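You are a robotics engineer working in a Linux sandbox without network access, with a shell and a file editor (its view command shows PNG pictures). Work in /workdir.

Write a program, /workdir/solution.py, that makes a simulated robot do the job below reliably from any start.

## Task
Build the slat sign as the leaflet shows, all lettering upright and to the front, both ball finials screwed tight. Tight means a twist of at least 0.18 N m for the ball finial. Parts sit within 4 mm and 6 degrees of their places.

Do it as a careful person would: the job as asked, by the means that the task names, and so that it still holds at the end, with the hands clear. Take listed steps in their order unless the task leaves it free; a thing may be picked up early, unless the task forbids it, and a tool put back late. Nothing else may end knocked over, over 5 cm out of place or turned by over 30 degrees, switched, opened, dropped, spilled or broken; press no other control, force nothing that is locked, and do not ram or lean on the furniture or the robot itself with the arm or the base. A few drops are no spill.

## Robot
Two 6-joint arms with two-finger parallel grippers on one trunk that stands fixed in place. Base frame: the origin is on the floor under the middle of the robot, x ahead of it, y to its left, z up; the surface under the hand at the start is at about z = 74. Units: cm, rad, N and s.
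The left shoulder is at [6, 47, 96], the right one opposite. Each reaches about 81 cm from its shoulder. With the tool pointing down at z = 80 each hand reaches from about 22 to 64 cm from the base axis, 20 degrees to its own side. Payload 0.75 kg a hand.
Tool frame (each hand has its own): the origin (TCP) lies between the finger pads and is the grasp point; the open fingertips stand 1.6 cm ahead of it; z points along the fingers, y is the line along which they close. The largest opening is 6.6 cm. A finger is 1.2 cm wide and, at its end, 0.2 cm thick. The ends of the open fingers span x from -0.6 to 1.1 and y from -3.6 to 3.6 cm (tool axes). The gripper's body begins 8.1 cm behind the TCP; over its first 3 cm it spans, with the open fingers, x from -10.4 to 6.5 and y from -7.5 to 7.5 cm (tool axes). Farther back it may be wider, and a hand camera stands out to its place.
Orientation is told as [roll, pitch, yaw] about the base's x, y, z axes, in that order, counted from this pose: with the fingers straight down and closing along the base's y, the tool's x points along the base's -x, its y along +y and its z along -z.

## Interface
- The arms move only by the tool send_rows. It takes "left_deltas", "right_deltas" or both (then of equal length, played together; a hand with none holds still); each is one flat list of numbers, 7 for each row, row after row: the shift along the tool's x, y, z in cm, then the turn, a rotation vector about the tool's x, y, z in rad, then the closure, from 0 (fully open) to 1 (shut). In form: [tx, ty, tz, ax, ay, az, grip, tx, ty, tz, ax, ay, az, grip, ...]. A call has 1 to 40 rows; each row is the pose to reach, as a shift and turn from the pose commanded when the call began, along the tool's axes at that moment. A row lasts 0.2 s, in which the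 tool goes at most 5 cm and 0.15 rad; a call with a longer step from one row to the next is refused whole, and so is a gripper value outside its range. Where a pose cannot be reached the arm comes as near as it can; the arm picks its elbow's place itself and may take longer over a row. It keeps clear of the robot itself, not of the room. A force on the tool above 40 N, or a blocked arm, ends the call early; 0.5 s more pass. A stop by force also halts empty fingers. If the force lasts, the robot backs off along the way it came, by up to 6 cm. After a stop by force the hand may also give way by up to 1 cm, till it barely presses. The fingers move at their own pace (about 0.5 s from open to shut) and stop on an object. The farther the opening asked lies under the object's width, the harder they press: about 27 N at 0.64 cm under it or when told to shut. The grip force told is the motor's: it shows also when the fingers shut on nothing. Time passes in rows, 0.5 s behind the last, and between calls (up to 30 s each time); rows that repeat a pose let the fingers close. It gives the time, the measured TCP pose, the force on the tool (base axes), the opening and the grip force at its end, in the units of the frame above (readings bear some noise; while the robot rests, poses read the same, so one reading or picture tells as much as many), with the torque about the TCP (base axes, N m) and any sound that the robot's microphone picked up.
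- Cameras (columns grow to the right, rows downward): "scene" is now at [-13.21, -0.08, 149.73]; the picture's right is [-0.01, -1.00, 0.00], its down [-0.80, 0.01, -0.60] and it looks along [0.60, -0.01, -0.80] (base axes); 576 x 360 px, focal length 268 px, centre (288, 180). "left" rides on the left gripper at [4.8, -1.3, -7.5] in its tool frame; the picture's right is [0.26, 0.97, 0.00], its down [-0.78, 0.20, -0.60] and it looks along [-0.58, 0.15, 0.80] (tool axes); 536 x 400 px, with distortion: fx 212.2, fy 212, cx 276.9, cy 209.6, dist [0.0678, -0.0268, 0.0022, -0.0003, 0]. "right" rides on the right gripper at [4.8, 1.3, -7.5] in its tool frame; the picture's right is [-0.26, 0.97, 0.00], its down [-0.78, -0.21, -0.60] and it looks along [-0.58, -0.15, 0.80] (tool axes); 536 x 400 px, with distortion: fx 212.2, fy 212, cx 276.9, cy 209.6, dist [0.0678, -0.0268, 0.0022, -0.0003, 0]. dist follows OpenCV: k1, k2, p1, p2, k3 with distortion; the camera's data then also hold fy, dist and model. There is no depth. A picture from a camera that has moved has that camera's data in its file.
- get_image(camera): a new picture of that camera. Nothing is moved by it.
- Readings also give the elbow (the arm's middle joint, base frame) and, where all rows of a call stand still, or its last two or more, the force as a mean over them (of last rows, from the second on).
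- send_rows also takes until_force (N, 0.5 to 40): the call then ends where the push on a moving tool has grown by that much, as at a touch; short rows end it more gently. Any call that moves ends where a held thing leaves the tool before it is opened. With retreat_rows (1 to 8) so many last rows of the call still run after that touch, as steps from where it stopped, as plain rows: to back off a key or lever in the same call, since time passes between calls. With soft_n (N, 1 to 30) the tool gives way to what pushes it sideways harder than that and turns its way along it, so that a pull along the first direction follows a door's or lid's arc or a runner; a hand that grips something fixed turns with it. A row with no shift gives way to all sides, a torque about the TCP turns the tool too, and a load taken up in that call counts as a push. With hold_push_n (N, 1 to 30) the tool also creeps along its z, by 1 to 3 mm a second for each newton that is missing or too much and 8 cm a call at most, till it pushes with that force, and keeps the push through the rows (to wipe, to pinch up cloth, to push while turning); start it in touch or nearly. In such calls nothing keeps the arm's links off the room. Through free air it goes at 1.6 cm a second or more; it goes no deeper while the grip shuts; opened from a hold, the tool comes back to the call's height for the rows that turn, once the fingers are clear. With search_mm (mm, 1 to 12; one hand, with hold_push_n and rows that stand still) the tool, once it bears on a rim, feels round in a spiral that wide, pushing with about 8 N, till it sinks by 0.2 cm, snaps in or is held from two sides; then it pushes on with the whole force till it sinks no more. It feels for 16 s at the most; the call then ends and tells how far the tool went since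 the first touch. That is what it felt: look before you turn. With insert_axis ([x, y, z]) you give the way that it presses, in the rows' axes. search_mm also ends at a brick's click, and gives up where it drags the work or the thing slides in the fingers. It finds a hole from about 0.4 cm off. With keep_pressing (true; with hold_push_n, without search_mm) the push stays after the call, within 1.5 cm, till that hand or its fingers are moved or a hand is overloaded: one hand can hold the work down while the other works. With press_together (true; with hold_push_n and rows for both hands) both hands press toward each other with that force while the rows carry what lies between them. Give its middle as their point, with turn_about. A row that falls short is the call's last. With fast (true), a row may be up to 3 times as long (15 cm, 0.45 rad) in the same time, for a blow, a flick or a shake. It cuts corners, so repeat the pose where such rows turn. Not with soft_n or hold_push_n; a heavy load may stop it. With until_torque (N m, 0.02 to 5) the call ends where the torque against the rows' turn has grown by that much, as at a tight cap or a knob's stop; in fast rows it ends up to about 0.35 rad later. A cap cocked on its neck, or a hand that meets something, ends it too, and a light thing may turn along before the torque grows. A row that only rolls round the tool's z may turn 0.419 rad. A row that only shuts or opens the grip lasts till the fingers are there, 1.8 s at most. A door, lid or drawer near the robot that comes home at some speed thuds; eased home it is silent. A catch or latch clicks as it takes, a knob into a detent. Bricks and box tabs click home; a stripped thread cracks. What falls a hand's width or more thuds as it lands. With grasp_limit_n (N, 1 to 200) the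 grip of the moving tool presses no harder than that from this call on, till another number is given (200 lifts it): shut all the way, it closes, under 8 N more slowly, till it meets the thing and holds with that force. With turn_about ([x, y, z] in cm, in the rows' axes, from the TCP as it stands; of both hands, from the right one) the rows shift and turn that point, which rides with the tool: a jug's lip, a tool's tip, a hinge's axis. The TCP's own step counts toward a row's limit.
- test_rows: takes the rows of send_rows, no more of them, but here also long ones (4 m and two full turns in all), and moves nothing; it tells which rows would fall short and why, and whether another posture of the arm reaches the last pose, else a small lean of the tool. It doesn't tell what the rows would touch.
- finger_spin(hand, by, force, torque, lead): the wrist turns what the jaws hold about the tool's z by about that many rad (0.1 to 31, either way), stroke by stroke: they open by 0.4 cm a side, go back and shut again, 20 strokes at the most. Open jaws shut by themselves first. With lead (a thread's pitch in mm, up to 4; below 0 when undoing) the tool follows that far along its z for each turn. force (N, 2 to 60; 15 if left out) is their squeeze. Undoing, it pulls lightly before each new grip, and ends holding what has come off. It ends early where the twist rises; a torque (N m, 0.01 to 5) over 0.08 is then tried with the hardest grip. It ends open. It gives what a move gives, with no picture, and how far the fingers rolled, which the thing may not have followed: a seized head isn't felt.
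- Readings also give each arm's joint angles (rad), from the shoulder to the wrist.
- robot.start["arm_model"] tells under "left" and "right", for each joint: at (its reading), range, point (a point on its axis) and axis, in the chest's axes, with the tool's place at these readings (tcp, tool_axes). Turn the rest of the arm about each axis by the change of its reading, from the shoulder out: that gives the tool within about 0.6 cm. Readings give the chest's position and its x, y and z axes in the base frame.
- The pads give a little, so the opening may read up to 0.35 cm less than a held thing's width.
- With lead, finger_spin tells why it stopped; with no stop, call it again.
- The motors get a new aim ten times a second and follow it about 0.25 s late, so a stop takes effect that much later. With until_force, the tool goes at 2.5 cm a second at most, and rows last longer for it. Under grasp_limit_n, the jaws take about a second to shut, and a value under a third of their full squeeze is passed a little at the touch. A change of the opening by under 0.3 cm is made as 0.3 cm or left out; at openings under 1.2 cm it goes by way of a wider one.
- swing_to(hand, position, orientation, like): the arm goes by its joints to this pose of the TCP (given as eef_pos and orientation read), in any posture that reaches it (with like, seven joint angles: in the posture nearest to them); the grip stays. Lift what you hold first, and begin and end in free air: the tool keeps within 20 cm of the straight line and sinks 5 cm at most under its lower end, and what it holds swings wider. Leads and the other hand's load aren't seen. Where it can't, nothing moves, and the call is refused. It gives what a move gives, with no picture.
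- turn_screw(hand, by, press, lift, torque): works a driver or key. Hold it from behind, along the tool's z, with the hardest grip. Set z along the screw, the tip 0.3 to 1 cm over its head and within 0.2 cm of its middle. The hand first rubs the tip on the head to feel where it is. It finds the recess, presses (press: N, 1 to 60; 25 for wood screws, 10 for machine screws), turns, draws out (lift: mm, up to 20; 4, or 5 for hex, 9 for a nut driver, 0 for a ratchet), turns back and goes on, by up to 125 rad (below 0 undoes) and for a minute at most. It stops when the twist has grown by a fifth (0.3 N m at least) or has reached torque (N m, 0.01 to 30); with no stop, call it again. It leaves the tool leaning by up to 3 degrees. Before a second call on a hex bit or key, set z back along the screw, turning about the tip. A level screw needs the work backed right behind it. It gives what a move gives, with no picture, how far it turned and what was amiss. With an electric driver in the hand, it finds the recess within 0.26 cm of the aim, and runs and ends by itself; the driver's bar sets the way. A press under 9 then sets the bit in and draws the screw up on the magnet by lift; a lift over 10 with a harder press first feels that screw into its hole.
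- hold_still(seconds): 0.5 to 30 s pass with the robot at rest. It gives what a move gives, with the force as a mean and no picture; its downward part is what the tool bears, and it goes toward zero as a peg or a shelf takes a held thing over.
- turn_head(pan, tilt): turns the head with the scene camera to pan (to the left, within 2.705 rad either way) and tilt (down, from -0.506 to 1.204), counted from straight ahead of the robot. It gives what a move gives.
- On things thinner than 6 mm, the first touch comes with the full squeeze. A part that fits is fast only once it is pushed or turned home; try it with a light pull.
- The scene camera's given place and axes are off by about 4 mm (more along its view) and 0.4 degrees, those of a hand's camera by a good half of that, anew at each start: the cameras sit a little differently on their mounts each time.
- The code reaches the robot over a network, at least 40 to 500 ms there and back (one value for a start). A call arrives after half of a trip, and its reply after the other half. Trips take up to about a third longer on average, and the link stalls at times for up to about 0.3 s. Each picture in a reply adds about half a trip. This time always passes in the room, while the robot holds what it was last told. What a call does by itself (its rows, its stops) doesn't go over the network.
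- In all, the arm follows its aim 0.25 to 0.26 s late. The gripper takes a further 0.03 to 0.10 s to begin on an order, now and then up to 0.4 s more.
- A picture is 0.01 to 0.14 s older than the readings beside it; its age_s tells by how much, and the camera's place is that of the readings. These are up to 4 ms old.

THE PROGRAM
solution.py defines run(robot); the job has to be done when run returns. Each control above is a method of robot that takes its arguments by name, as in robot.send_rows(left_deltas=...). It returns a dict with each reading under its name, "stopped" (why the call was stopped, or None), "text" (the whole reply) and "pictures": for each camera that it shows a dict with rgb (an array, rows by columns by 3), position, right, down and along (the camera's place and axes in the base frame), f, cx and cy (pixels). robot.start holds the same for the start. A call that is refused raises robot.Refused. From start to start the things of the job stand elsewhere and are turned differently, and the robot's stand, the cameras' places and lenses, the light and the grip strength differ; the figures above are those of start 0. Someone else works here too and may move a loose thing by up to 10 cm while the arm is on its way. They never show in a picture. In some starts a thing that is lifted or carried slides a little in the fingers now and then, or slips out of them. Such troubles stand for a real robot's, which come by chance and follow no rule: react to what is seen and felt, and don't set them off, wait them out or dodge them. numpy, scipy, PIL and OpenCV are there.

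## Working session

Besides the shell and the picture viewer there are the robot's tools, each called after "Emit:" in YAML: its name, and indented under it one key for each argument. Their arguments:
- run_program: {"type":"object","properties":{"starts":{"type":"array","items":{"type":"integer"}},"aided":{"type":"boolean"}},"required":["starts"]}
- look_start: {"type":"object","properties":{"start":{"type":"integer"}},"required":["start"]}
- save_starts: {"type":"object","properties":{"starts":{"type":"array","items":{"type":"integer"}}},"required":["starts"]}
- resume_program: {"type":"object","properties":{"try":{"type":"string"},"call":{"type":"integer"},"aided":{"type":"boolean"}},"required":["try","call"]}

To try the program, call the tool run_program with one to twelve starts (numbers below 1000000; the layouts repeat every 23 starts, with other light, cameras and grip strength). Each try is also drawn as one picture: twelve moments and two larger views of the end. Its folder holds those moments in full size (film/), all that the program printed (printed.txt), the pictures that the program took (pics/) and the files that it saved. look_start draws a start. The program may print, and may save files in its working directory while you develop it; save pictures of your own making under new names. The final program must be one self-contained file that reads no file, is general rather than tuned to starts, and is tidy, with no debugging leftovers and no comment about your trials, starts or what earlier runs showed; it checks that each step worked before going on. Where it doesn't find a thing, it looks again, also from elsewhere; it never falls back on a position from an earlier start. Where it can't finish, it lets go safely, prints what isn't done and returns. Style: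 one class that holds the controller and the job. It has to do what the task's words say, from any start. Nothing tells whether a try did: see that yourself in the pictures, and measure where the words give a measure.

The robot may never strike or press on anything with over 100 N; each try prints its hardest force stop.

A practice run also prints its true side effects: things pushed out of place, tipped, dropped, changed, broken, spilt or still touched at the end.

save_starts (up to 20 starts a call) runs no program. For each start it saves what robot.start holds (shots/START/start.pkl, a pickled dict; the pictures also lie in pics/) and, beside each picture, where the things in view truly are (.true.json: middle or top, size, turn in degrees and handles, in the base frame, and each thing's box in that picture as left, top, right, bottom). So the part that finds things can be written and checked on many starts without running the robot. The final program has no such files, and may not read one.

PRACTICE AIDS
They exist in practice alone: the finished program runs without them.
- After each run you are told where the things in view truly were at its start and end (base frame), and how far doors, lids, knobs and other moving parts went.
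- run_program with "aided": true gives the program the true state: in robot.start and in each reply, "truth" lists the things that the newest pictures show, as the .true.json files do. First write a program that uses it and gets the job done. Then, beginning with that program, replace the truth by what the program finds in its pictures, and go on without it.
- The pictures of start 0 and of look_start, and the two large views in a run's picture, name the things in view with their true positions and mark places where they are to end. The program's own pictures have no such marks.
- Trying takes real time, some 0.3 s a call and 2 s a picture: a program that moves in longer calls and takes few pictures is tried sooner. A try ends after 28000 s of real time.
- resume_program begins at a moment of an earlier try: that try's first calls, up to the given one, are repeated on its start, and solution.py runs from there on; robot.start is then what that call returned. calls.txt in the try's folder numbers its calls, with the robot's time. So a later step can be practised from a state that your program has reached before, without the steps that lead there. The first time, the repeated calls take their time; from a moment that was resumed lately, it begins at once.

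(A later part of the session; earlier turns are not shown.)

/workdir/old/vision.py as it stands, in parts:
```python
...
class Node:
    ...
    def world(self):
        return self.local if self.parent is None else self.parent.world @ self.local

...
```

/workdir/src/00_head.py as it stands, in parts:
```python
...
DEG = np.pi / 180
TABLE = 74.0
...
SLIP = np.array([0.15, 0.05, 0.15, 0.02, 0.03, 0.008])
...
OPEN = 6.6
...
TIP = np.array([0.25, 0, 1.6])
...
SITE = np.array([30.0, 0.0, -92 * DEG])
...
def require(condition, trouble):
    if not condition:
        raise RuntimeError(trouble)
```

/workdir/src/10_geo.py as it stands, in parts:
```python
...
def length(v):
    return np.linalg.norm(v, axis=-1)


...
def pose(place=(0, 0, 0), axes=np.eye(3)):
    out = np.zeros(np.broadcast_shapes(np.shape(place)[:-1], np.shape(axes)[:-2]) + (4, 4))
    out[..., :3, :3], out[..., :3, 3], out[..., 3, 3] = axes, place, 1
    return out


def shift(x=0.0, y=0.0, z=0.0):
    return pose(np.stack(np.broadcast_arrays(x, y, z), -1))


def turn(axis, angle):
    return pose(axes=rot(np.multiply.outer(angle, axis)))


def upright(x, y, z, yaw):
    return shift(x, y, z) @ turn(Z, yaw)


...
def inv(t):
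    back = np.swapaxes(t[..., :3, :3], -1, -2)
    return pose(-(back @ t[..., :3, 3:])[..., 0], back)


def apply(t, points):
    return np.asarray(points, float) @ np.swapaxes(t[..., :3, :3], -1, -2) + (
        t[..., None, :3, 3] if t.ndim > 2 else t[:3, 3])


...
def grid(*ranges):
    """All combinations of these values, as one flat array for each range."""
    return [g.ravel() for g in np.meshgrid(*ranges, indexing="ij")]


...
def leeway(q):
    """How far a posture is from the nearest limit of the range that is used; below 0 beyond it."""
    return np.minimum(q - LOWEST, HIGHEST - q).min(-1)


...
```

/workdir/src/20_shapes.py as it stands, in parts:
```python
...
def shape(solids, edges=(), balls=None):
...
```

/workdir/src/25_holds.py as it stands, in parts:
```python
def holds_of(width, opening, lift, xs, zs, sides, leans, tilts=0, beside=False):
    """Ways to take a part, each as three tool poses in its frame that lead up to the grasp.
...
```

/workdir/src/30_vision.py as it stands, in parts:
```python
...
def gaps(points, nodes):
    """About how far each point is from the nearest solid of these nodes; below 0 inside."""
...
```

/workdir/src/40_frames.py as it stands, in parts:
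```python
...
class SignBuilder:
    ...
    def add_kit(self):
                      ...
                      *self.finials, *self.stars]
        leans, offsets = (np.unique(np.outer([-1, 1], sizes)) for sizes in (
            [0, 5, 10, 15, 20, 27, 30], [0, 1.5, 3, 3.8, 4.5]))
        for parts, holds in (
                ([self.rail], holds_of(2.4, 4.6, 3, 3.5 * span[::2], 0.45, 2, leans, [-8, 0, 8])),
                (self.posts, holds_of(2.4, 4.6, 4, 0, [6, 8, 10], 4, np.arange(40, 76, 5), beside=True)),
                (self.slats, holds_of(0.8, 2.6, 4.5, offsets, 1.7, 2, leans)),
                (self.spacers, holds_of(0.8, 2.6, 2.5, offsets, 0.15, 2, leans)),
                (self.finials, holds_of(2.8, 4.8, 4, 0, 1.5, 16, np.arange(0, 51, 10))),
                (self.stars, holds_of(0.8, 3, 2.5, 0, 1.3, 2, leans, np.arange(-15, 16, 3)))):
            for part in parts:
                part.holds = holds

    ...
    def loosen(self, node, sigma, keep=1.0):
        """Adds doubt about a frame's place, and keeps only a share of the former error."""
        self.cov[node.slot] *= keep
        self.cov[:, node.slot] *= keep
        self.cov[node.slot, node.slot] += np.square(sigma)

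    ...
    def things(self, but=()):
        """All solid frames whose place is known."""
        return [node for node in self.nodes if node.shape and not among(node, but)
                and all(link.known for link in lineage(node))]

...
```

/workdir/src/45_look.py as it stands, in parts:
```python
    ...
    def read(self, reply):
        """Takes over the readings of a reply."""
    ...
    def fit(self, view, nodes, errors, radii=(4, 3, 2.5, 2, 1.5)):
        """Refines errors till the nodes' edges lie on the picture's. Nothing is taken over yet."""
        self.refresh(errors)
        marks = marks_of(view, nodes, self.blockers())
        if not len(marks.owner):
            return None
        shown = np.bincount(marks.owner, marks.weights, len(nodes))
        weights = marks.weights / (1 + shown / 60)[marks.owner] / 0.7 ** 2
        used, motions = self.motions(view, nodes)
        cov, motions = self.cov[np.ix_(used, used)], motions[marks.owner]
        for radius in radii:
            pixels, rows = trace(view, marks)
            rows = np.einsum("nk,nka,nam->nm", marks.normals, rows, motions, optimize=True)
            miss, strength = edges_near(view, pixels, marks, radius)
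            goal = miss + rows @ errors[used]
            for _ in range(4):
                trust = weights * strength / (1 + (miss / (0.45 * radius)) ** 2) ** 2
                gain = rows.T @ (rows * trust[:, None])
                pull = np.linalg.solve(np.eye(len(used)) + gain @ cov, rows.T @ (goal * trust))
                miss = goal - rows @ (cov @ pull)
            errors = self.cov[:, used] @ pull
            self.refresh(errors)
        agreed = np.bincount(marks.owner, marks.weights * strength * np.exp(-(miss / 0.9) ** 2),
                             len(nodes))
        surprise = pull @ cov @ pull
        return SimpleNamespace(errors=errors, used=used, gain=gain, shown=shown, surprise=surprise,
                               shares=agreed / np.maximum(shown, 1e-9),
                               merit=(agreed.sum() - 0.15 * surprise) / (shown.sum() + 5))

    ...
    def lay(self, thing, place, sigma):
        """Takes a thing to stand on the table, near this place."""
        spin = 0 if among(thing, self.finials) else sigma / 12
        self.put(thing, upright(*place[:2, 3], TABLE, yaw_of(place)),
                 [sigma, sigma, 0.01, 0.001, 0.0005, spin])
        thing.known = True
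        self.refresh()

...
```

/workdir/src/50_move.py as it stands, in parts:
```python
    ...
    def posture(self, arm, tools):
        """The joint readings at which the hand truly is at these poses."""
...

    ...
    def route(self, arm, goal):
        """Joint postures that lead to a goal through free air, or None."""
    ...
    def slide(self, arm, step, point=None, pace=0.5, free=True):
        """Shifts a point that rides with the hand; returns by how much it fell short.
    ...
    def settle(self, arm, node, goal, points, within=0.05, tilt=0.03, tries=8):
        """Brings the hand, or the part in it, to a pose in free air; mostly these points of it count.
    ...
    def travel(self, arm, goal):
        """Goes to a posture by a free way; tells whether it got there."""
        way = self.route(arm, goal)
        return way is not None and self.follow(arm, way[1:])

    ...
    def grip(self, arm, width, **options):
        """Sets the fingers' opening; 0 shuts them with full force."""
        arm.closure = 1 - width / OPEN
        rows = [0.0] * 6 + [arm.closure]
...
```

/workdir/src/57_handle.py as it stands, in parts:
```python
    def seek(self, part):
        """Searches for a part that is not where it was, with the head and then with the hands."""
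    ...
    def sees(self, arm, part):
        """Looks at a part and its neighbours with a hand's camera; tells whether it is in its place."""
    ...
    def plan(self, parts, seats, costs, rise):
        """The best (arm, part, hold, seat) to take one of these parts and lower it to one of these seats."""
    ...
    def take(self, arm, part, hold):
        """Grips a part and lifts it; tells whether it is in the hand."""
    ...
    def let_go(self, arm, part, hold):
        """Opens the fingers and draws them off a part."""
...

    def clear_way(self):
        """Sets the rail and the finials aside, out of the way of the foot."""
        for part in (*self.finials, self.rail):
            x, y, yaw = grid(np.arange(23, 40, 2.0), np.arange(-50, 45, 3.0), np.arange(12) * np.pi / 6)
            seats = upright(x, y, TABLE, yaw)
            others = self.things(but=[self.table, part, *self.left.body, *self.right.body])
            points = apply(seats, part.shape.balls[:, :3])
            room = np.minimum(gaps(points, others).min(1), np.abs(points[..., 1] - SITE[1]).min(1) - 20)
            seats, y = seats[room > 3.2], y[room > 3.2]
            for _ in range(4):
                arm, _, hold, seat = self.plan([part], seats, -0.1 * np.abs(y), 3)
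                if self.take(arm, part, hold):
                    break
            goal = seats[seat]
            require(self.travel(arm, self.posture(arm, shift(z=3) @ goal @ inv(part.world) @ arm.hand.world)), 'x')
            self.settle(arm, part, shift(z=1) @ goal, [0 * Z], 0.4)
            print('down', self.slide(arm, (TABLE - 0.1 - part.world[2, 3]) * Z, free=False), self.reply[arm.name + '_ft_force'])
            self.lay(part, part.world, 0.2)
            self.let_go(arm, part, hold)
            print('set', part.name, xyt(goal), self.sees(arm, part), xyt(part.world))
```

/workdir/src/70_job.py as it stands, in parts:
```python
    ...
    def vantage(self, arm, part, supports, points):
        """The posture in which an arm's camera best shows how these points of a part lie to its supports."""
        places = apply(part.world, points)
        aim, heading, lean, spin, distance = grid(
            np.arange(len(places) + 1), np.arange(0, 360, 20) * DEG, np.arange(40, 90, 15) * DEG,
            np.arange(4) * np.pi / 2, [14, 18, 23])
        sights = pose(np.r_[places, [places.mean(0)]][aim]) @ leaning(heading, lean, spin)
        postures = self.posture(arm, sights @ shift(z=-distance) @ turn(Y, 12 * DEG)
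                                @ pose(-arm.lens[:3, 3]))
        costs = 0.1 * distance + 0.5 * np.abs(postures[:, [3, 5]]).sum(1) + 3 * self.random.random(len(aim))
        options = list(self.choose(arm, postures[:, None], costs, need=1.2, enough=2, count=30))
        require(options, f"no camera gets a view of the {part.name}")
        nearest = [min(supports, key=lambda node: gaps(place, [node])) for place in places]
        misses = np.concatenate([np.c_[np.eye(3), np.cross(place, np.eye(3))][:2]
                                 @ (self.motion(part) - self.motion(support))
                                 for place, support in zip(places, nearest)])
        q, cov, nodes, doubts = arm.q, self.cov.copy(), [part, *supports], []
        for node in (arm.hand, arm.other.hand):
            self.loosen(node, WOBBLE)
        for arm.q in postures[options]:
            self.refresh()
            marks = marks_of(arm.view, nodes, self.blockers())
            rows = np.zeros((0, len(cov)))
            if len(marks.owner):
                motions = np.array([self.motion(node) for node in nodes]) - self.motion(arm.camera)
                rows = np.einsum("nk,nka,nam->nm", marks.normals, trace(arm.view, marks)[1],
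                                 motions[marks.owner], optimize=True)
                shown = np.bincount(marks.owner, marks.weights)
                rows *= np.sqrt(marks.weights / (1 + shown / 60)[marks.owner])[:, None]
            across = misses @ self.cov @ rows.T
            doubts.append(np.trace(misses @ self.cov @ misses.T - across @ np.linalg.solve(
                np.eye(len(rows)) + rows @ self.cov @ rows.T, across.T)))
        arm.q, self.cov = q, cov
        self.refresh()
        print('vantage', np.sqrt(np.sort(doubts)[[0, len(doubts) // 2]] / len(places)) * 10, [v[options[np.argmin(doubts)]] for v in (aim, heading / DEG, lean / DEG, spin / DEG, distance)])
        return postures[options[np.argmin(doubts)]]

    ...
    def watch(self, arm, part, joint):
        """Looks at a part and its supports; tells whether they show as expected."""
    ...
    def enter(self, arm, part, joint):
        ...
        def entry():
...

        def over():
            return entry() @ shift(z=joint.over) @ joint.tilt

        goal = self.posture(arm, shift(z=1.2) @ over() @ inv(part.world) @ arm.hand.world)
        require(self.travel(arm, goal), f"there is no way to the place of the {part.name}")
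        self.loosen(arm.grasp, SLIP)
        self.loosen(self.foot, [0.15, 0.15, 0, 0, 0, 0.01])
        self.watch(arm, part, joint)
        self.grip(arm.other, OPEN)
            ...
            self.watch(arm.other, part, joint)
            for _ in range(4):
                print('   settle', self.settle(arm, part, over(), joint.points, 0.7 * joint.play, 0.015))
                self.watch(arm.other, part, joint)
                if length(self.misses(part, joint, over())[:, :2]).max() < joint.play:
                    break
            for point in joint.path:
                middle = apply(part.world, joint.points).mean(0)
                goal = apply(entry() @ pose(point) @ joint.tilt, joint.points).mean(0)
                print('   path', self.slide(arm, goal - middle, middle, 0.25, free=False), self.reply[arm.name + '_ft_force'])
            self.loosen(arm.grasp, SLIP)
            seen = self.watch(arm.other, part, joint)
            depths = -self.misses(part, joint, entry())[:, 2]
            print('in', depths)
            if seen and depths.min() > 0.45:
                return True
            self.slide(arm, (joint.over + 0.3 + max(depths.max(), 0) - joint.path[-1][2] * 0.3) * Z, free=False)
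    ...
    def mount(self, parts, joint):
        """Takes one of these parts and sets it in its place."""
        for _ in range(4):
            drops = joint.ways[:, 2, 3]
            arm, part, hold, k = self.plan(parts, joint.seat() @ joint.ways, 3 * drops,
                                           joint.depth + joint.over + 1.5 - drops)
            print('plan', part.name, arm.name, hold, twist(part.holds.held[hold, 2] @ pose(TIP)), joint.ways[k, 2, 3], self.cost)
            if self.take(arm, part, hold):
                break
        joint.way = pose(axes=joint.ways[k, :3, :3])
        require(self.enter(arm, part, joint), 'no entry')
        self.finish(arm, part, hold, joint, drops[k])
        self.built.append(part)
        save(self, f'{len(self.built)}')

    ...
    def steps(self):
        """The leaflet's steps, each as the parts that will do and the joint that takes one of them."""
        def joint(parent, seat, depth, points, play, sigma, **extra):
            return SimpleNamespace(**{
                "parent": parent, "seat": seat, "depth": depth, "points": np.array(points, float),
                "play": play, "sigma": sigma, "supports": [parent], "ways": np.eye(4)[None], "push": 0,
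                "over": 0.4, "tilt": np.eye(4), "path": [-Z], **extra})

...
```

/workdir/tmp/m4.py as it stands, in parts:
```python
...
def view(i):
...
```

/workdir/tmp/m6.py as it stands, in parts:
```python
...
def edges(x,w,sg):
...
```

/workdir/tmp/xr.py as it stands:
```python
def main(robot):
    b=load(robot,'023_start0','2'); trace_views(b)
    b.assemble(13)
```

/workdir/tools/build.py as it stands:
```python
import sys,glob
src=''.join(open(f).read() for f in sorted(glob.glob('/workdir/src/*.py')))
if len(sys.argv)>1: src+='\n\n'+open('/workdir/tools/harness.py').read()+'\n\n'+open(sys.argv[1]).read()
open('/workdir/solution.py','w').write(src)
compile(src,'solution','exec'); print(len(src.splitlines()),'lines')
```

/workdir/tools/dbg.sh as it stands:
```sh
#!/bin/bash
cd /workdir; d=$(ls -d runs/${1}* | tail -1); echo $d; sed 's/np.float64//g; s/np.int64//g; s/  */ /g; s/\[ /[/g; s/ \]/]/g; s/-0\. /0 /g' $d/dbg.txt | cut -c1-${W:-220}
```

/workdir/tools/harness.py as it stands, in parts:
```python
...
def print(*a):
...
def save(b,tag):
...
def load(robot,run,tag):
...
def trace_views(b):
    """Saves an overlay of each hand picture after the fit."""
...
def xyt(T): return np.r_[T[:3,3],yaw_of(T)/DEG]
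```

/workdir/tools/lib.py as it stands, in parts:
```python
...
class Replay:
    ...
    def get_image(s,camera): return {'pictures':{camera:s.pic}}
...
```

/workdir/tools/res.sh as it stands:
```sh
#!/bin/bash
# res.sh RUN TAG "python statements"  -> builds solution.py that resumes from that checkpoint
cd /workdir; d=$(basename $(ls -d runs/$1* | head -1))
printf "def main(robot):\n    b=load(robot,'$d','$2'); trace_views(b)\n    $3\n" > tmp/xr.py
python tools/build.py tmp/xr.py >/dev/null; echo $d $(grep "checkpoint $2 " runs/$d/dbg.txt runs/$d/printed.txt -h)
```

View /workdir/tmp/tops.png

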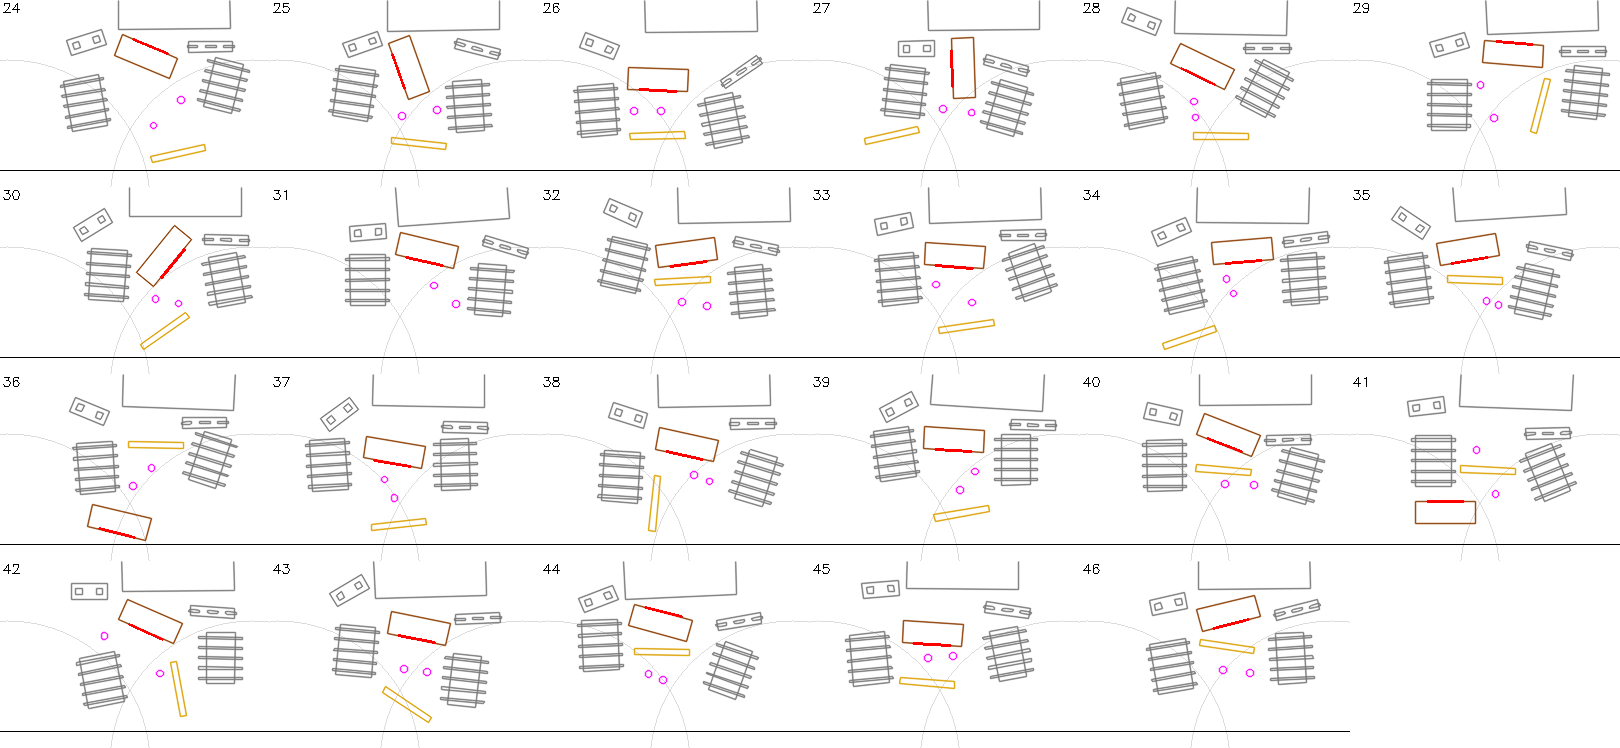

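```bash
cd /workdir && python - <<'E'
import re
def sub(f,a,b):
    s=open(f).read(); assert s.count(a)==1,(f,a,s.count(a)); open(f,'w').write(s.replace(a,b))
sub('src/50_move.py','''        """Goes to a posture by a free way; tells whether it got there."""
        way = self.route(arm, goal)
''','''        """Goes to a posture by a free way; tells whether it got there."""
        way = self.route(arm, goal) if leeway(goal) > -0.04 else None
''')
sub('src/70_job.py','''        def over():
            return entry() @ shift(z=joint.over) @ joint.tilt

        goal = self.posture(arm, shift(z=1.2) @ over() @ inv(part.world) @ arm.hand.world)
        require(self.travel(arm, goal), f"there is no way to the place of the {part.name}")
''','''        def over():
            return entry() @ shift(z=joint.over) @ flip @ joint.tilt @ flip

        flip = turn(Z, [0, np.pi])
        goals = self.posture(arm, shift(z=1.2) @ over() @ inv(part.world) @ arm.hand.world)
        flip, goal = flip[goals[:, 2].argmax()], goals[goals[:, 2].argmax()]
        require(self.travel(arm, goal), f"there is no way to the place of the {part.name}")
''')
sub('src/70_job.py','apply(entry() @ pose(point) @ joint.tilt, joint.points)','apply(entry() @ flip @ pose(point) @ joint.tilt @ flip, joint.points)')
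sub('src/70_job.py','joint.depth + joint.over + 1.5 - drops','joint.depth + joint.over + 2 - drops')
sub('src/40_frames.py','holds_of(2.8, 4.8, 4, 0, 1.5, 16,','holds_of(2.8, 4.8, 4, -TIP[0], 0.8, 16,')
s=open('src/57_handle.py').read()
s=s[:s.index('    def clear_way(self):')]+'''    def set_aside(self, part, arms):
        """Stands a part on the table out of the foot's way, where one of these arms reaches it from above."""
        for _ in range(6):
            x, y, yaw = grid(np.arange(26, 50, 2.0), np.arange(-45, 40, 2.5), np.arange(12) * np.pi / 6)
            seats = np.concatenate([upright(x, y, TABLE, yaw), [part.world]])
            others = self.things(but=[self.table, part, *self.left.body, *self.right.body])
            points = apply(seats, part.shape.balls[:, :3])
            spans = np.min([length((seats - arm.base.world)[:, :2, 3]) for arm in arms], 0)
            flaws = (np.maximum(23 - np.abs(points[..., 1] - SITE[1]).min(1), 0)
                     + np.maximum(points[..., 0].max(1) - 42, 0) + np.maximum(spans - 50, 0))
            if flaws[-1] < 2 and part.world[2, 2] > 0.95:
                return
            room = gaps(points, others).min(1)
            costs = (np.where(flaws > 0, 30 + spans, 0) - room.clip(max=6))[room > 3.2]
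            seats = seats[room > 3.2]
            arm, _, hold, seat = self.plan([part], seats, costs, 3)
            if self.take(arm, part, hold):
                self.set_down(arm, part, hold, seats[seat])
        raise RuntimeError(f"the {part.name} could not be set aside")

    def set_down(self, arm, part, hold, place):
        goal = self.posture(arm, shift(z=3) @ place @ inv(part.world) @ arm.hand.world)
        require(self.travel(arm, goal), f"there is no way to set the {part.name} down")
        self.settle(arm, part, shift(z=1) @ place, [0 * Z], 0.4)
        print('down', self.slide(arm, (TABLE - 0.1 - part.world[2, 3]) * Z, free=False), self.reply[arm.name + '_ft_force'])
        self.lay(part, part.world, 0.2)
        self.let_go(arm, part, hold)
        if not self.sees(arm, part):
            self.seek(part)
        print('set', part.name, xyt(place), xyt(part.world))

    def clear_way(self):
        """Sets the rail aside, and each finial on the side of the arm that is to screw it on."""
        self.finials.sort(key=lambda part: -part.world[1, 3])
        self.set_aside(self.finials[1], [self.right])
        self.set_aside(self.finials[0], [self.left])
        self.set_aside(self.rail, self.arms)
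'''
open('src/57_handle.py','w').write(s)
E
tools/res.sh 025 9 "b.assemble(13)"
```

```text
025_start0 == checkpoint 9 call 479 cpu 32
```

Emit:
resume_program:
  try: "025_start0"
  call: 479
  aided: true

```text
start 0: the program ran to its end; ended at 1361 s after 142 calls; force stops 0; side effects: none; picture: runs/026_start0/film.png
truly, at the start (base frame, cm): sign foot middle [63.0, -7.2, 75.8], turned -77.0 degrees; grooved post middle [66.1, 19.7, 86.5], turned -79.0 degrees; grooved post middle [67.6, 11.8, 86.5], turned 101.0 degrees; spacer strip middle [37.9, -31.7, 75.6], turned -87.0 degrees; green slat middle [46.9, 15.3, 75.9], turned -80.0 degrees; spacer strip middle [41.8, -31.5, 75.6], turned -87.0 degrees; blue slat middle [35.1, 13.3, 75.9], turned -80.0 degrees; spacer strip middle [45.7, -31.2, 75.6], turned -87.0 degrees; white slat middle [50.8, 16.0, 75.9], turned -80.0 degrees; spacer strip middle [49.6, -31.0, 75.6], turned -87.0 degrees; yellow slat middle [39.0, 14.0, 75.9], turned -80.0 degrees; spacer strip middle [53.5, -30.8, 75.6], turned -87.0 degrees; red slat middle [42.9, 14.7, 75.9], turned -80.0 degrees; cross rail middle [50.2, -6.5, 74.7], turned -99.0 degrees; red star middle [64.0, -33.4, 77.3], turned -77.0 degrees; white star middle [65.6, -40.2, 77.3], turned -77.0 degrees
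truly, at the end (base frame, cm): sign foot middle [27.8, -1.1, 75.8], turned -85.0 degrees; grooved post middle [27.1, 7.8, 86.9], turned -85.0 degrees; grooved post middle [28.6, -10.0, 86.9], turned 95.0 degrees; spacer strip middle [27.9, -1.1, 92.7], turned -85.0 degrees; green slat middle [27.8, -1.1, 79.8], turned -85.0 degrees; spacer strip middle [27.8, -1.2, 89.0], turned -85.0 degrees; blue slat middle [27.8, -1.2, 83.5], turned -85.0 degrees; spacer strip middle [27.8, -1.2, 85.3], turned -85.0 degrees; white slat middle [27.8, -1.2, 87.2], turned -85.0 degrees; spacer strip middle [27.9, -1.1, 81.7], turned -85.0 degrees; yellow slat middle [27.8, -1.1, 90.9], turned -85.0 degrees; spacer strip middle [27.8, -1.1, 78.0], turned 95.0 degrees; red slat middle [27.8, -1.1, 94.6], turned -85.0 degrees; cross rail middle [27.8, -1.2, 97.1], turned -86.0 degrees; red star middle [64.0, -33.4, 77.3], turned -77.0 degrees; white star middle [65.6, -40.2, 77.3], turned -77.0 degrees
```

```bash
cd /workdir && tools/dbg.sh 026 | grep -v path | tail -62
```

```text
plan yellow slat left 123 [0. 0. 1.7 3.14 0 0.] 0.2 0.875
take yellow slat left short [-0.03 0.01 0.01] width 0.68
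 held 1 0.68 [0.25 0.02 1.69 0 0 0.]
# 493 seen 2 [[-0.17, -0.23, 10.65], [-0.2, -0.21, 11.69]] [2.53 1.25 1.57]
vantage [1.14 1.38] [(1), (40.0), (55.0), (180.0), (14)]
# 497 seen 3 [[-0.07, -0.29, 10.68], [-0.11, -0.25, 11.9]] [1.11 0.74 0.46]
 settle 0.065
# 501 seen 3 [[0.03, 0.08, 9.63], [-0.01, -0.03, 10.73]] [1.07 0.7 0.43]
# 506 seen 3 [[-0.13, 0.16, 4.87], [-0.15, 0.07, 5.8]] [1.16 0.74 0.82]
in [1.93 1.]
down [0. 0.01 -0.03] [1.1, -1.4, 2.1] [[0.05, 0.11, 0.0], [0.05, 0.03, 0.06]]
vantage [1.22 1.37] [(2), (260.0), (55.0), (270.0), (18)]
# 514 seen 3 [[-0.04, 0.0, -0.18], [-0.04, -0.01, -0.23]] [1.08 0.52 1.06]
after [-0.04 0 -0.21 -0.02 0.2 -0.06]
== checkpoint 10 call 514 cpu 4
plan spacer right 110 [0. 0. 0.15 0. 3.14 0.] 0.2 0.6
take spacer right short [0.08 0.09 -0.07] width 0.68
 held 1 0.68 [0.25 0. 1.65 0.01 -0.01 0.]
# 527 seen 1 [[-0.09, -0.11, 9.21], [-0.13, -0.07, 8.0]] [2.85 1.88 1.77]
vantage [1.5 1.99] [(0), (340.0), (55.0), (0.0), (18)]
# 531 seen 3 [[-0.21, -0.12, 9.32], [-0.27, -0.09, 7.97]] [0.82 1.06 0.69]
 settle 0.043
# 534 seen 3 [[0.04, -0.0, 7.76], [-0.0, -0.03, 6.61]] [0.69 0.94 0.68]
# 539 seen 3 [[0.11, 0.12, 3.26], [0.06, 0.01, 1.96]] [1. 1.03 1.05]
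in [0.64 1.94]
down [-0.03 -0.08 -0.27] [1.1, 2.5, 1.8] [[-0.06, 0.03, 0.29], [-0.06, -0.02, 0.26]]
vantage [1.28 1.48] [(2), (100.0), (40.0), (0.0), (14)]
# 547 seen 2 [[0.01, 0.01, -0.04], [0.01, 0.02, -0.04]] [1.15 0.47 1.58]
after [0.01 0.01 -0.04 -0.44 0.03 0.03]
== checkpoint 11 call 547 cpu 7
plan red slat left 123 [0. 0. 1.7 3.14 0 0.] 0.2 0.938
take red slat left short [0.1 -0.01 0.01] width 0.68
 held 1 0.68 [0.25 0 1.59 0 0.01 0.]
# 561 seen 1 [[-0.15, -0.05, 7.35], [-0.21, -0.14, 8.69]] [2.88 1.9 1.51]
vantage [1.12 1.7] [(1), (20.0), (55.0), (180.0), (14)]
# 565 seen 3 [[-0.05, -0.14, 7.51], [-0.08, -0.22, 8.54]] [0.97 0.81 0.48]
 settle 0.041
# 571 seen 3 [[-0.02, 0.03, 5.92], [-0.05, 0.02, 6.77]] [0.9 0.73 0.45]
# 576 seen 3 [[-0.14, 0.13, 1.23], [-0.16, 0.1, 2.15]] [0.93 0.77 0.82]
in [1.87 0.95]
down [0.01 0.05 -0.23] [2.0, -5.9, 2.1] [[0.16, -0.05, 0.18], [0.16, 0.01, 0.28]]
vantage [1.17 1.37] [(2), (260.0), (40.0), (270.0), (14)]
# 584 seen 3 [[-0.06, -0.08, -0.47], [-0.06, -0.12, -0.44]] [1.11 0.6 1.]
after [-0.06 -0.1 -0.45 0.81 -0.11 -0.11]
== checkpoint 12 call 584 cpu 11
plan cross rail right 175 [0. 0. 0.45 0. 3.14 0.] 0.0 1.99
take cross rail right short [0.08 0.01 -0.08] width 2.34
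 held 1 2.34 [0.27 0.03 1.59 0 -0.01 0.]
# 599 seen 1 [[-0.1, -0.06, 4.37], [-0.1, 0.07, 4.3]] [1.87 1.88 0.9]
vantage [1.03 1.41] [(0), (340.0), (40.0), (180.0), (18)]
# 603 seen 3 [[-0.27, -0.03, 4.12], [-0.27, 0.09, 4.13]] [0.46 0.72 0.61]
 settle 0.078
# 612 seen 3 [[0.01, 0.04, 2.58], [0.01, -0.07, 2.66]] [0.42 0.71 0.6]
# 614 seen 3 [[-0.01, 0.08, 1.2], [-0.02, -0.06, 1.29]] [0.52 0.68 0.81]
in [1.2 1.11]
down [-0.05 -0.05 -0.05] [2.7, 7.6, 2.7] [[-0.06, 0.15, 0.03], [-0.06, -0.03, 0.08]]
push [-0.02 -0.05 0.] [-0.9, -3.9, 6.6] [-0.04 -0.01 0.01]
vantage [0.69 1.05] [(2), (40.0), (40.0), (0.0), (18)]
# 621 seen 3 [[0.06, 0.07, 0.06], [0.06, 0.02, 0.05]] [0.59 0.54 0.62]
after [0.06 0.05 0.06 0.23 0.03 -0.17]
== checkpoint 13 call 621 cpu 14
calls 621 cpu 14
```

View /workdir/runs/026_start0/film.png

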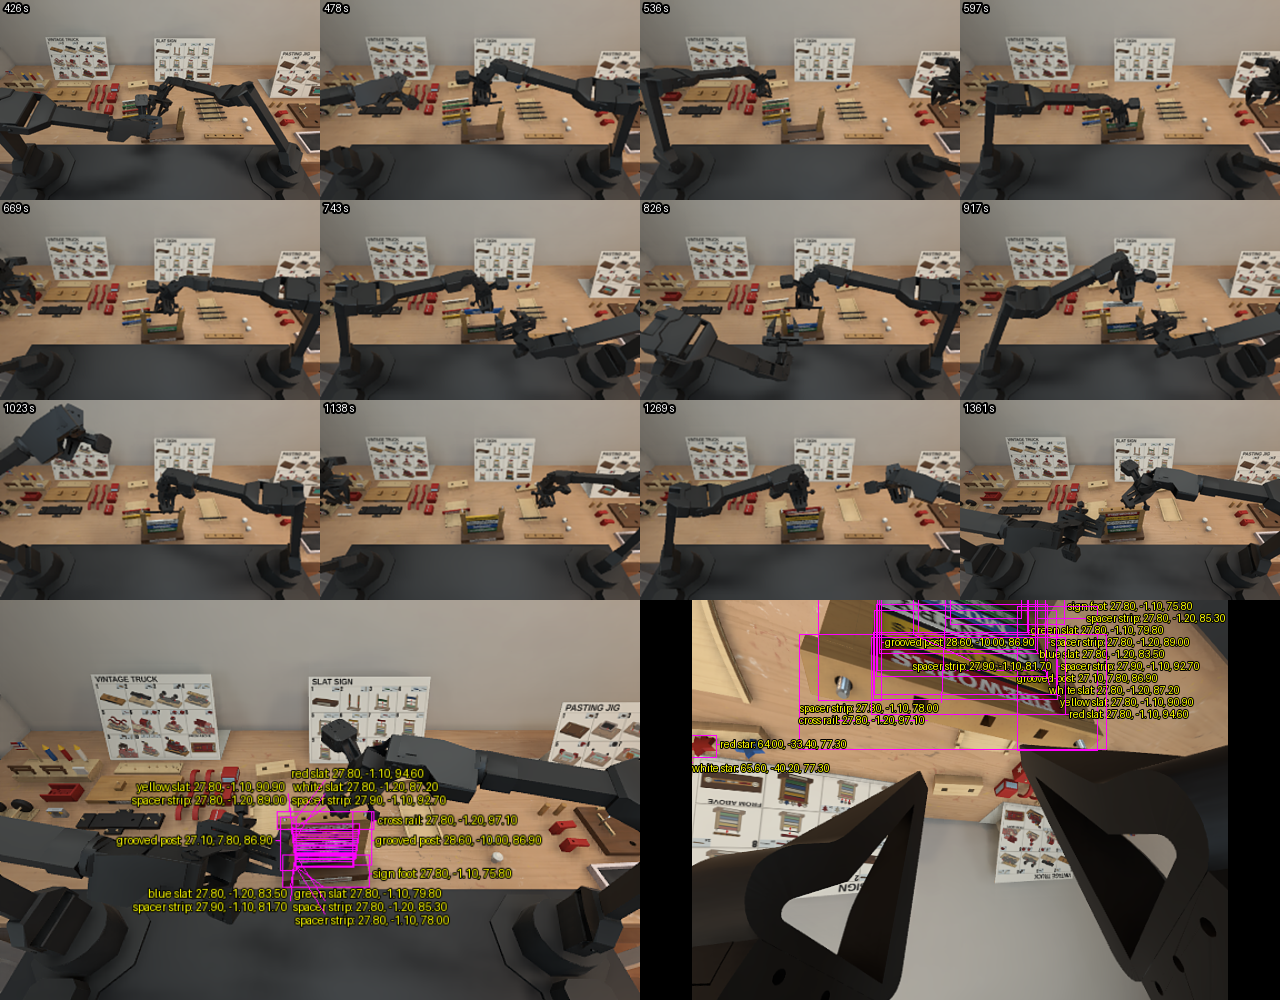

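```bash
cd /workdir && python - <<'E'
import pickle
L=pickle.load(open('runs/026_start0/log.pkl','rb'))
names={}
for n,kw,r in L:
    if isinstance(r,dict) and r.get('truth'):
        for t in r['truth']: names[t['name']]=t
print(list(names))
print([v for k,v in names.items() if 'fin' in k or 'star' in k])
print([r['text'] for n,kw,r in L if n=='send_rows'][-1])
E
```

```text
['sign foot', 'grooved post', 'spacer strip', 'green slat', 'blue slat', 'white slat', 'yellow slat', 'red slat', 'cross rail', 'red star', 'white star', 'blue star', 'ball finial']
[{'name': 'red star', 'centre': [64.0, -33.4, 77.3], 'size': [4.2, 0.8, 5.2], 'yaw': -77.0, 'tilt': 0, 'foot_top_z': [74.7, 79.9]}, {'name': 'white star', 'centre': [65.6, -40.2, 77.3], 'size': [4.2, 0.8, 5.2], 'yaw': -77.0, 'tilt': 0, 'foot_top_z': [74.7, 79.9]}, {'name': 'blue star', 'centre': [62.5, -26.7, 77.3], 'size': [4.2, 0.8, 5.2], 'yaw': -77.0, 'tilt': 0, 'foot_top_z': [74.7, 79.9]}, {'name': 'ball finial', 'centre': [36.4, -49.8, 75.6], 'size': [2.8, 2.8, 3.2], 'yaw': -7.0, 'tilt': 0, 'foot_top_z': [74.0, 77.2]}]
clock: 1360.9
left_eef_pos: [18.27, 9.1, 106.19]
left_orientation: [-0.026, 0.913, 2.74]
left_ft_force: [0.7, 0.3, 0.3]
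left_torque: [0.03, 0.04, 0.08]
left_grip_width: 6.6
left_grasp_force: 0.1
left_joint angles: [1.648, -0.086, 0.0, 1.925, -0.962, 1.178, -1.548]
left_elbow: [5.71, 43.59, 126.4]
right_eef_pos: [26.12, -4.49, 105.64]
right_orientation: [-0.068, -0.503, 0.756]
right_ft_force: [2.5, 5.6, 1.2]
right_torque: [-0.03, 0.06, -0.09]
right_grip_width: 4.64
right_grasp_force: 0.1
right_joint angles: [1.251, 0.101, 0.0, 1.541, -0.328, 1.101, 0.602]
right_elbow: [8.8, -38.53, 125.2]
right joints allow a turn about the tool's z of: [2.443, -3.665]
chest position: [0.01, -0.01, 95.99]
chest axes: [[1.0, 0.0, 0.0], [0.0, 1.0, 0.0], [0.0, 0.0, 1.0]]
head pan, tilt: [0.002, 0.85]
```

View /workdir/runs/026_start0/v0584.jpg

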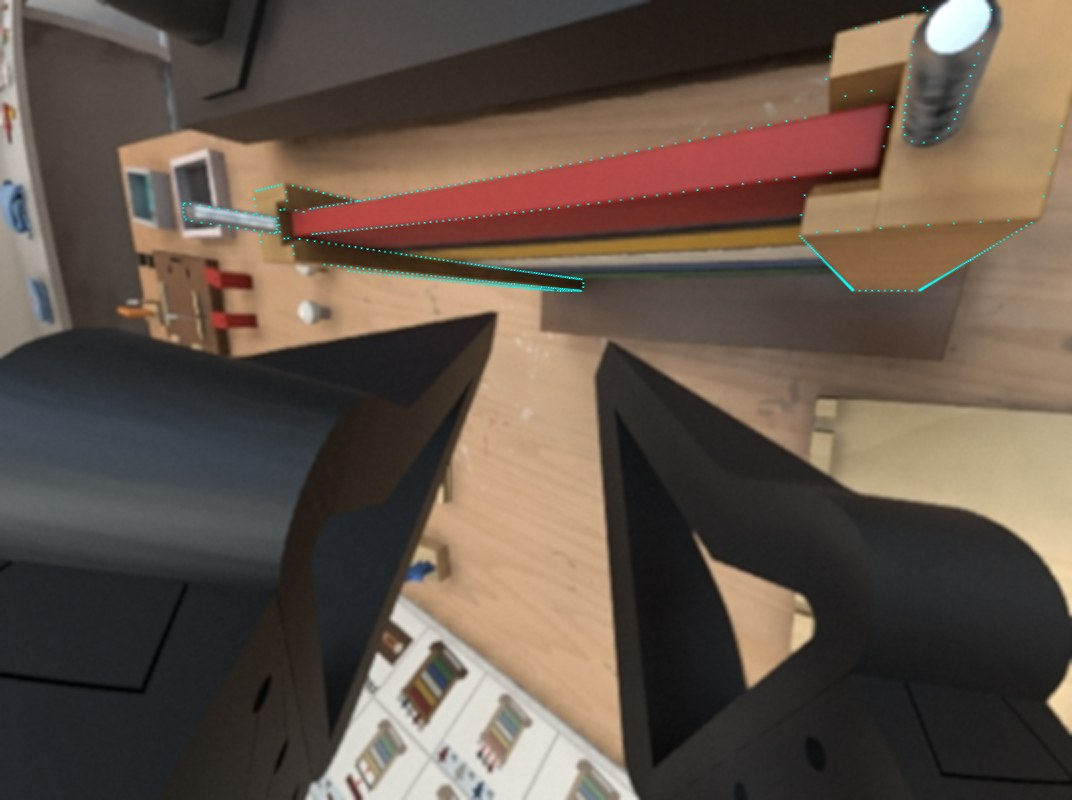

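```bash
cd /workdir && cat > tools/sub.py <<'E'
def sub(f,a,b):
    f='/workdir/src/'+f; s=open(f).read(); assert s.count(a)==1,(f,a,s.count(a)); open(f,'w').write(s.replace(a,b))
E
python - <<'E'
import sys; sys.path.insert(0,'tools')
from sub import sub
sub('30_vision.py','''    return SimpleNamespace(
        nodes=nodes, owner=owner[shown], local=edges[shown, 0], normals=normals[shown],
        weights=weights[shown], dark=np.sign((darker * normals).sum(1).round(6))[shown])
''','''    totals = np.bincount(owner, weights * shown, len(nodes))
    variances = (0.6 ** 2 + (0.025 * view.focal[0] / length(points - eye)) ** 2) * (1 + totals / 60)[owner]
    return SimpleNamespace(
        nodes=nodes, owner=owner[shown], local=edges[shown, 0], normals=normals[shown],
        weights=weights[shown], totals=totals, trust=(weights / variances)[shown],
        dark=np.sign((darker * normals).sum(1).round(6))[shown])
''')
sub('45_look.py','''        shown = np.bincount(marks.owner, marks.weights, len(nodes))
        weights = marks.weights / (1 + shown / 60)[marks.owner] / 0.7 ** 2
''','''        shown = marks.totals
''')
sub('45_look.py','trust = weights * strength /','trust = marks.trust * strength /')
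sub('70_job.py','''                shown = np.bincount(marks.owner, marks.weights)
                rows *= np.sqrt(marks.weights / (1 + shown / 60)[marks.owner])[:, None]
''','''                rows *= np.sqrt(marks.trust)[:, None]
''')
sub('70_job.py','''        postures = self.posture(arm, sights @ shift(z=-distance) @ turn(Y, 12 * DEG)
                                @ pose(-arm.lens[:3, 3]))
        costs = 0.1 * distance + 0.5 * np.abs(postures[:, [3, 5]]).sum(1) + 3 * self.random.random(len(aim))
''','''        eyes = sights @ shift(z=-distance)
        postures = self.posture(arm, eyes @ turn(Y, 12 * DEG) @ pose(-arm.lens[:3, 3]))
        costs = (0.1 * distance + 0.5 * np.abs(postures[:, [3, 5]]).sum(1) + 3 * self.random.random(len(aim))
                 + np.maximum(10 - gaps(eyes[:, :3, 3], [part, *supports]), 0))
''')
E
cat > tmp/x4.py <<'E'
def fin(b):
    b.robot.get_image(camera='scene')
    return [(t['centre'],t['yaw'],t['tilt']) for t in b.robot.truth if t['name'] in('ball finial','sign foot') and t['centre'][1]>-30]
def main(robot):
    b=load(robot,'026_start0','13'); trace_views(b)
    for f in b.finials: f.holds=holds_of(2.8,4.8,4,-TIP[0],.8,16,[0])
    for k,(parts,joint) in enumerate(b.steps()):
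        if k>=13 and joint.parent.world[1,3]<0: break
    arm,part,hold,k=b.plan(parts,joint.seat()@joint.ways,0*joint.ways[:,2,3],3)
    print(arm.name,hold,k,b.take(arm,part,hold)); joint.way=joint.ways[k]; joint.path=[]
    over=lambda: joint.seat()@shift(z=1.4)@joint.way
    b.travel(arm,b.posture(arm,shift(z=1.2)@over()@inv(part.world)@arm.hand.world))
    b.loosen(arm.grasp,SLIP); b.watch(arm,part,joint); b.grip(arm.other,OPEN)
    b.travel(arm.other,b.vantage(arm.other,part,joint.supports,joint.points)); b.watch(arm.other,part,joint)
    for _ in range(2):
        print(b.settle(arm,part,over(),joint.points,.04,.015)); b.watch(arm.other,part,joint)
    print(arm.q,fin(b),arm.width); save(b,'over')
    for _ in range(4):
        print(b.slide(arm,-.3*Z,part.world[:3,3],.25,free=False),b.reply[arm.name+'_ft_force']); b.watch(arm.other,part,joint); print(fin(b))
    save(b,'on')
E
python tools/build.py tmp/x4.py
```

```text
1800 lines
```

Emit:
resume_program:
  try: "026_start0"
  call: 621
  aided: true

```text
start 0: the program ran to its end; ended at 1402 s after 15 calls; force stops 0; side effects: none; picture: runs/027_start0/film.png
truly, at the start (base frame, cm): sign foot middle [63.0, -7.2, 75.8], turned -77.0 degrees; grooved post middle [66.1, 19.7, 86.5], turned -79.0 degrees; grooved post middle [67.6, 11.8, 86.5], turned 101.0 degrees; spacer strip middle [37.9, -31.7, 75.6], turned -87.0 degrees; green slat middle [46.9, 15.3, 75.9], turned -80.0 degrees; spacer strip middle [41.8, -31.5, 75.6], turned -87.0 degrees; blue slat middle [35.1, 13.3, 75.9], turned -80.0 degrees; spacer strip middle [45.7, -31.2, 75.6], turned -87.0 degrees; white slat middle [50.8, 16.0, 75.9], turned -80.0 degrees; spacer strip middle [49.6, -31.0, 75.6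], turned -87.0 degrees; yellow slat middle [39.0, 14.0, 75.9], turned -80.0 degrees; spacer strip middle [53.5, -30.8, 75.6], turned -87.0 degrees; red slat middle [42.9, 14.7, 75.9], turned -80.0 degrees; cross rail middle [50.2, -6.5, 74.7], turned -99.0 degrees; red star middle [64.0, -33.4, 77.3], turned -77.0 degrees; white star middle [65.6, -40.2, 77.3], turned -77.0 degrees
truly, at the end (base frame, cm): sign foot middle [27.8, -1.1, 75.8], turned -85.0 degrees; grooved post middle [27.1, 7.8, 86.9], turned -85.0 degrees; grooved post middle [28.6, -10.0, 86.9], turned 95.0 degrees; spacer strip middle [27.9, -1.1, 92.7], turned -85.0 degrees; green slat middle [27.8, -1.1, 79.8], turned -85.0 degrees; spacer strip middle [27.8, -1.2, 89.0], turned -85.0 degrees; blue slat middle [27.8, -1.2, 83.5], turned -85.0 degrees; spacer strip middle [27.8, -1.2, 85.3], turned -85.0 degrees; white slat middle [27.8, -1.2, 87.2], turned -85.0 degrees; spacer strip middle [27.9, -1.1, 81.7], turned -85.0 degrees; yellow slat middle [27.8, -1.1, 90.9], turned -85.0 degrees; spacer strip middle [27.8, -1.1, 78.0], turned 95.0 degrees; red slat middle [27.8, -1.1, 94.6], turned -85.0 degrees; cross rail middle [27.8, -1.2, 97.1], turned -86.0 degrees; red star middle [64.0, -33.4, 77.3], turned -77.0 degrees; white star middle [65.6, -40.2, 77.3], turned -77.0 degrees

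    ~~~~~~~^^^^^^^^^^^^^^^^^^^^^^^^^^^^^^^^^^^^^^^^^^^^^^^^^^^^^^^^^^^^^^^^^^^^^^^^^^^^
  File "solution.py", line 67, in require
    raise RuntimeError(trouble)
RuntimeError: a move is out of reach
```

```bash
cd /workdir && tools/dbg.sh
```

```text
runs/027_start0
right 4 0 False
# 633 seen 0 [[37.36, -36.63, -23.86]] [2.3 2.77 1.84]
vantage [2.44 2.6] [(0), (40.0), (40.0), (180.0), (18)]
# 636 seen 0 [[37.36, -36.63, -23.86]] [2.3 2.77 2.11]
Traceback (most recent call last):
 File "solution.py", line 1770, in run
 try: main(r)
 ~~~~^^^
 File "solution.py", line 1796, in main
 print(b.settle(arm,part,over(),joint.points,.04,.015)); b.watch(arm.other,part,joint)
 ~~~~~~~~^^^^^^^^^^^^^^^^^^^^^^^^^^^^^^^^^^^^^^^
 File "solution.py", line 1226, in settle
 self.steer(arm, goal @ inv(node.world) @ arm.hand.world)
 ~~~~~~~~~~^^^^^^^^^^^^^^^^^^^^^^^^^^^^^^^^^^^^^^^^^^^^^^
 File "solution.py", line 1210, in steer
 return self.follow(arm, way, pace)
 ~~~~~~~~~~~^^^^^^^^^^^^^^^^
 File "solution.py", line 1159, in follow
 done = self.send(arm, self.aims(arm, path[1:], heading, force))
 File "solution.py", line 1121, in send
 require(leeway(joints_for(arm.side, aims)).min() > -0.07, "a move is out of reach")
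 ~~~~~~~^^^^^^^^^^^^^^^^^^^^^^^^^^^^^^^^^^^^^^^^^^^^^^^^^^^^^^^^^^^^^^^^^^^^^^^^^^^^
 File "solution.py", line 67, in require
 raise RuntimeError(trouble)
RuntimeError: a move is out of reach

calls 636 cpu 1
```

```bash
cd /workdir && ls runs/027_start0/ && cat runs/027_start0/calls.txt | tail -16 | cut -c1-150; cat tools/mont.py; python - <<'E'
import sys,glob; sys.path.insert(0,'tools')
import cv2,numpy as np
f=sorted(glob.glob('runs/027_start0/v*.jpg'))[:4]
ims=[cv2.resize(cv2.imread(x),(640,478)) for x in f]
cv2.imwrite('tmp/m.png',np.vstack([np.hstack(ims[:2]),np.hstack(ims[2:4])])); print(f)
E
```

```text
calls.txt
dbg.txt
film
film.png
log.pkl
pics
printed.txt
solution.py
v0626.jpg
v0628.jpg
v0632.jpg
v0633.jpg
v0636.jpg
621 1361.0 s get_image
622 1366.4 s send_rows
623 1371.4 s send_rows
624 1372.4 s send_rows
625 1379.6 s send_rows
626 1379.7 s get_image
627 1381.7 s send_rows
628 1381.8 s get_image
629 1387.1 s send_rows
630 1387.2 s get_image
631 1393.9 s send_rows
632 1394.0 s get_image
633 1394.3 s get_image
634 1395.4 s send_rows
635 1402.0 s send_rows
636 1402.1 s get_image
import sys, cv2, numpy as np
def mont(ims, cols, out=None, labels=None):
    h=max(i.shape[0] for i in ims); w=max(i.shape[1] for i in ims)
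    rows=(len(ims)+cols-1)//cols
    M=np.zeros((rows*h,cols*w,3),np.uint8)
    for k,i in enumerate(ims):
        if i.ndim==2: i=cv2.cvtColor(i,cv2.COLOR_GRAY2BGR)
        r,c=divmod(k,cols); M[r*h:r*h+i.shape[0],c*w:c*w+i.shape[1]]=i
        if labels: cv2.putText(M,str(labels[k]),(c*w+3,r*h+14),0,0.45,(0,255,255),1)
    if out: cv2.imwrite(out,M)
    return M
if __name__=='__main__':
    out=sys.argv[1]; cols=int(sys.argv[2]); s=float(sys.argv[3])
    fs=sys.argv[4:]
    ims=[cv2.resize(cv2.imread(f),None,fx=s,fy=s,interpolation=cv2.INTER_CUBIC if s>1 else cv2.INTER_AREA) for f in fs]
    mont(ims,cols,out,[f.split('/')[-1] for f in fs])
['runs/027_start0/v0626.jpg', 'runs/027_start0/v0628.jpg', 'runs/027_start0/v0632.jpg', 'runs/027_start0/v0633.jpg']
```

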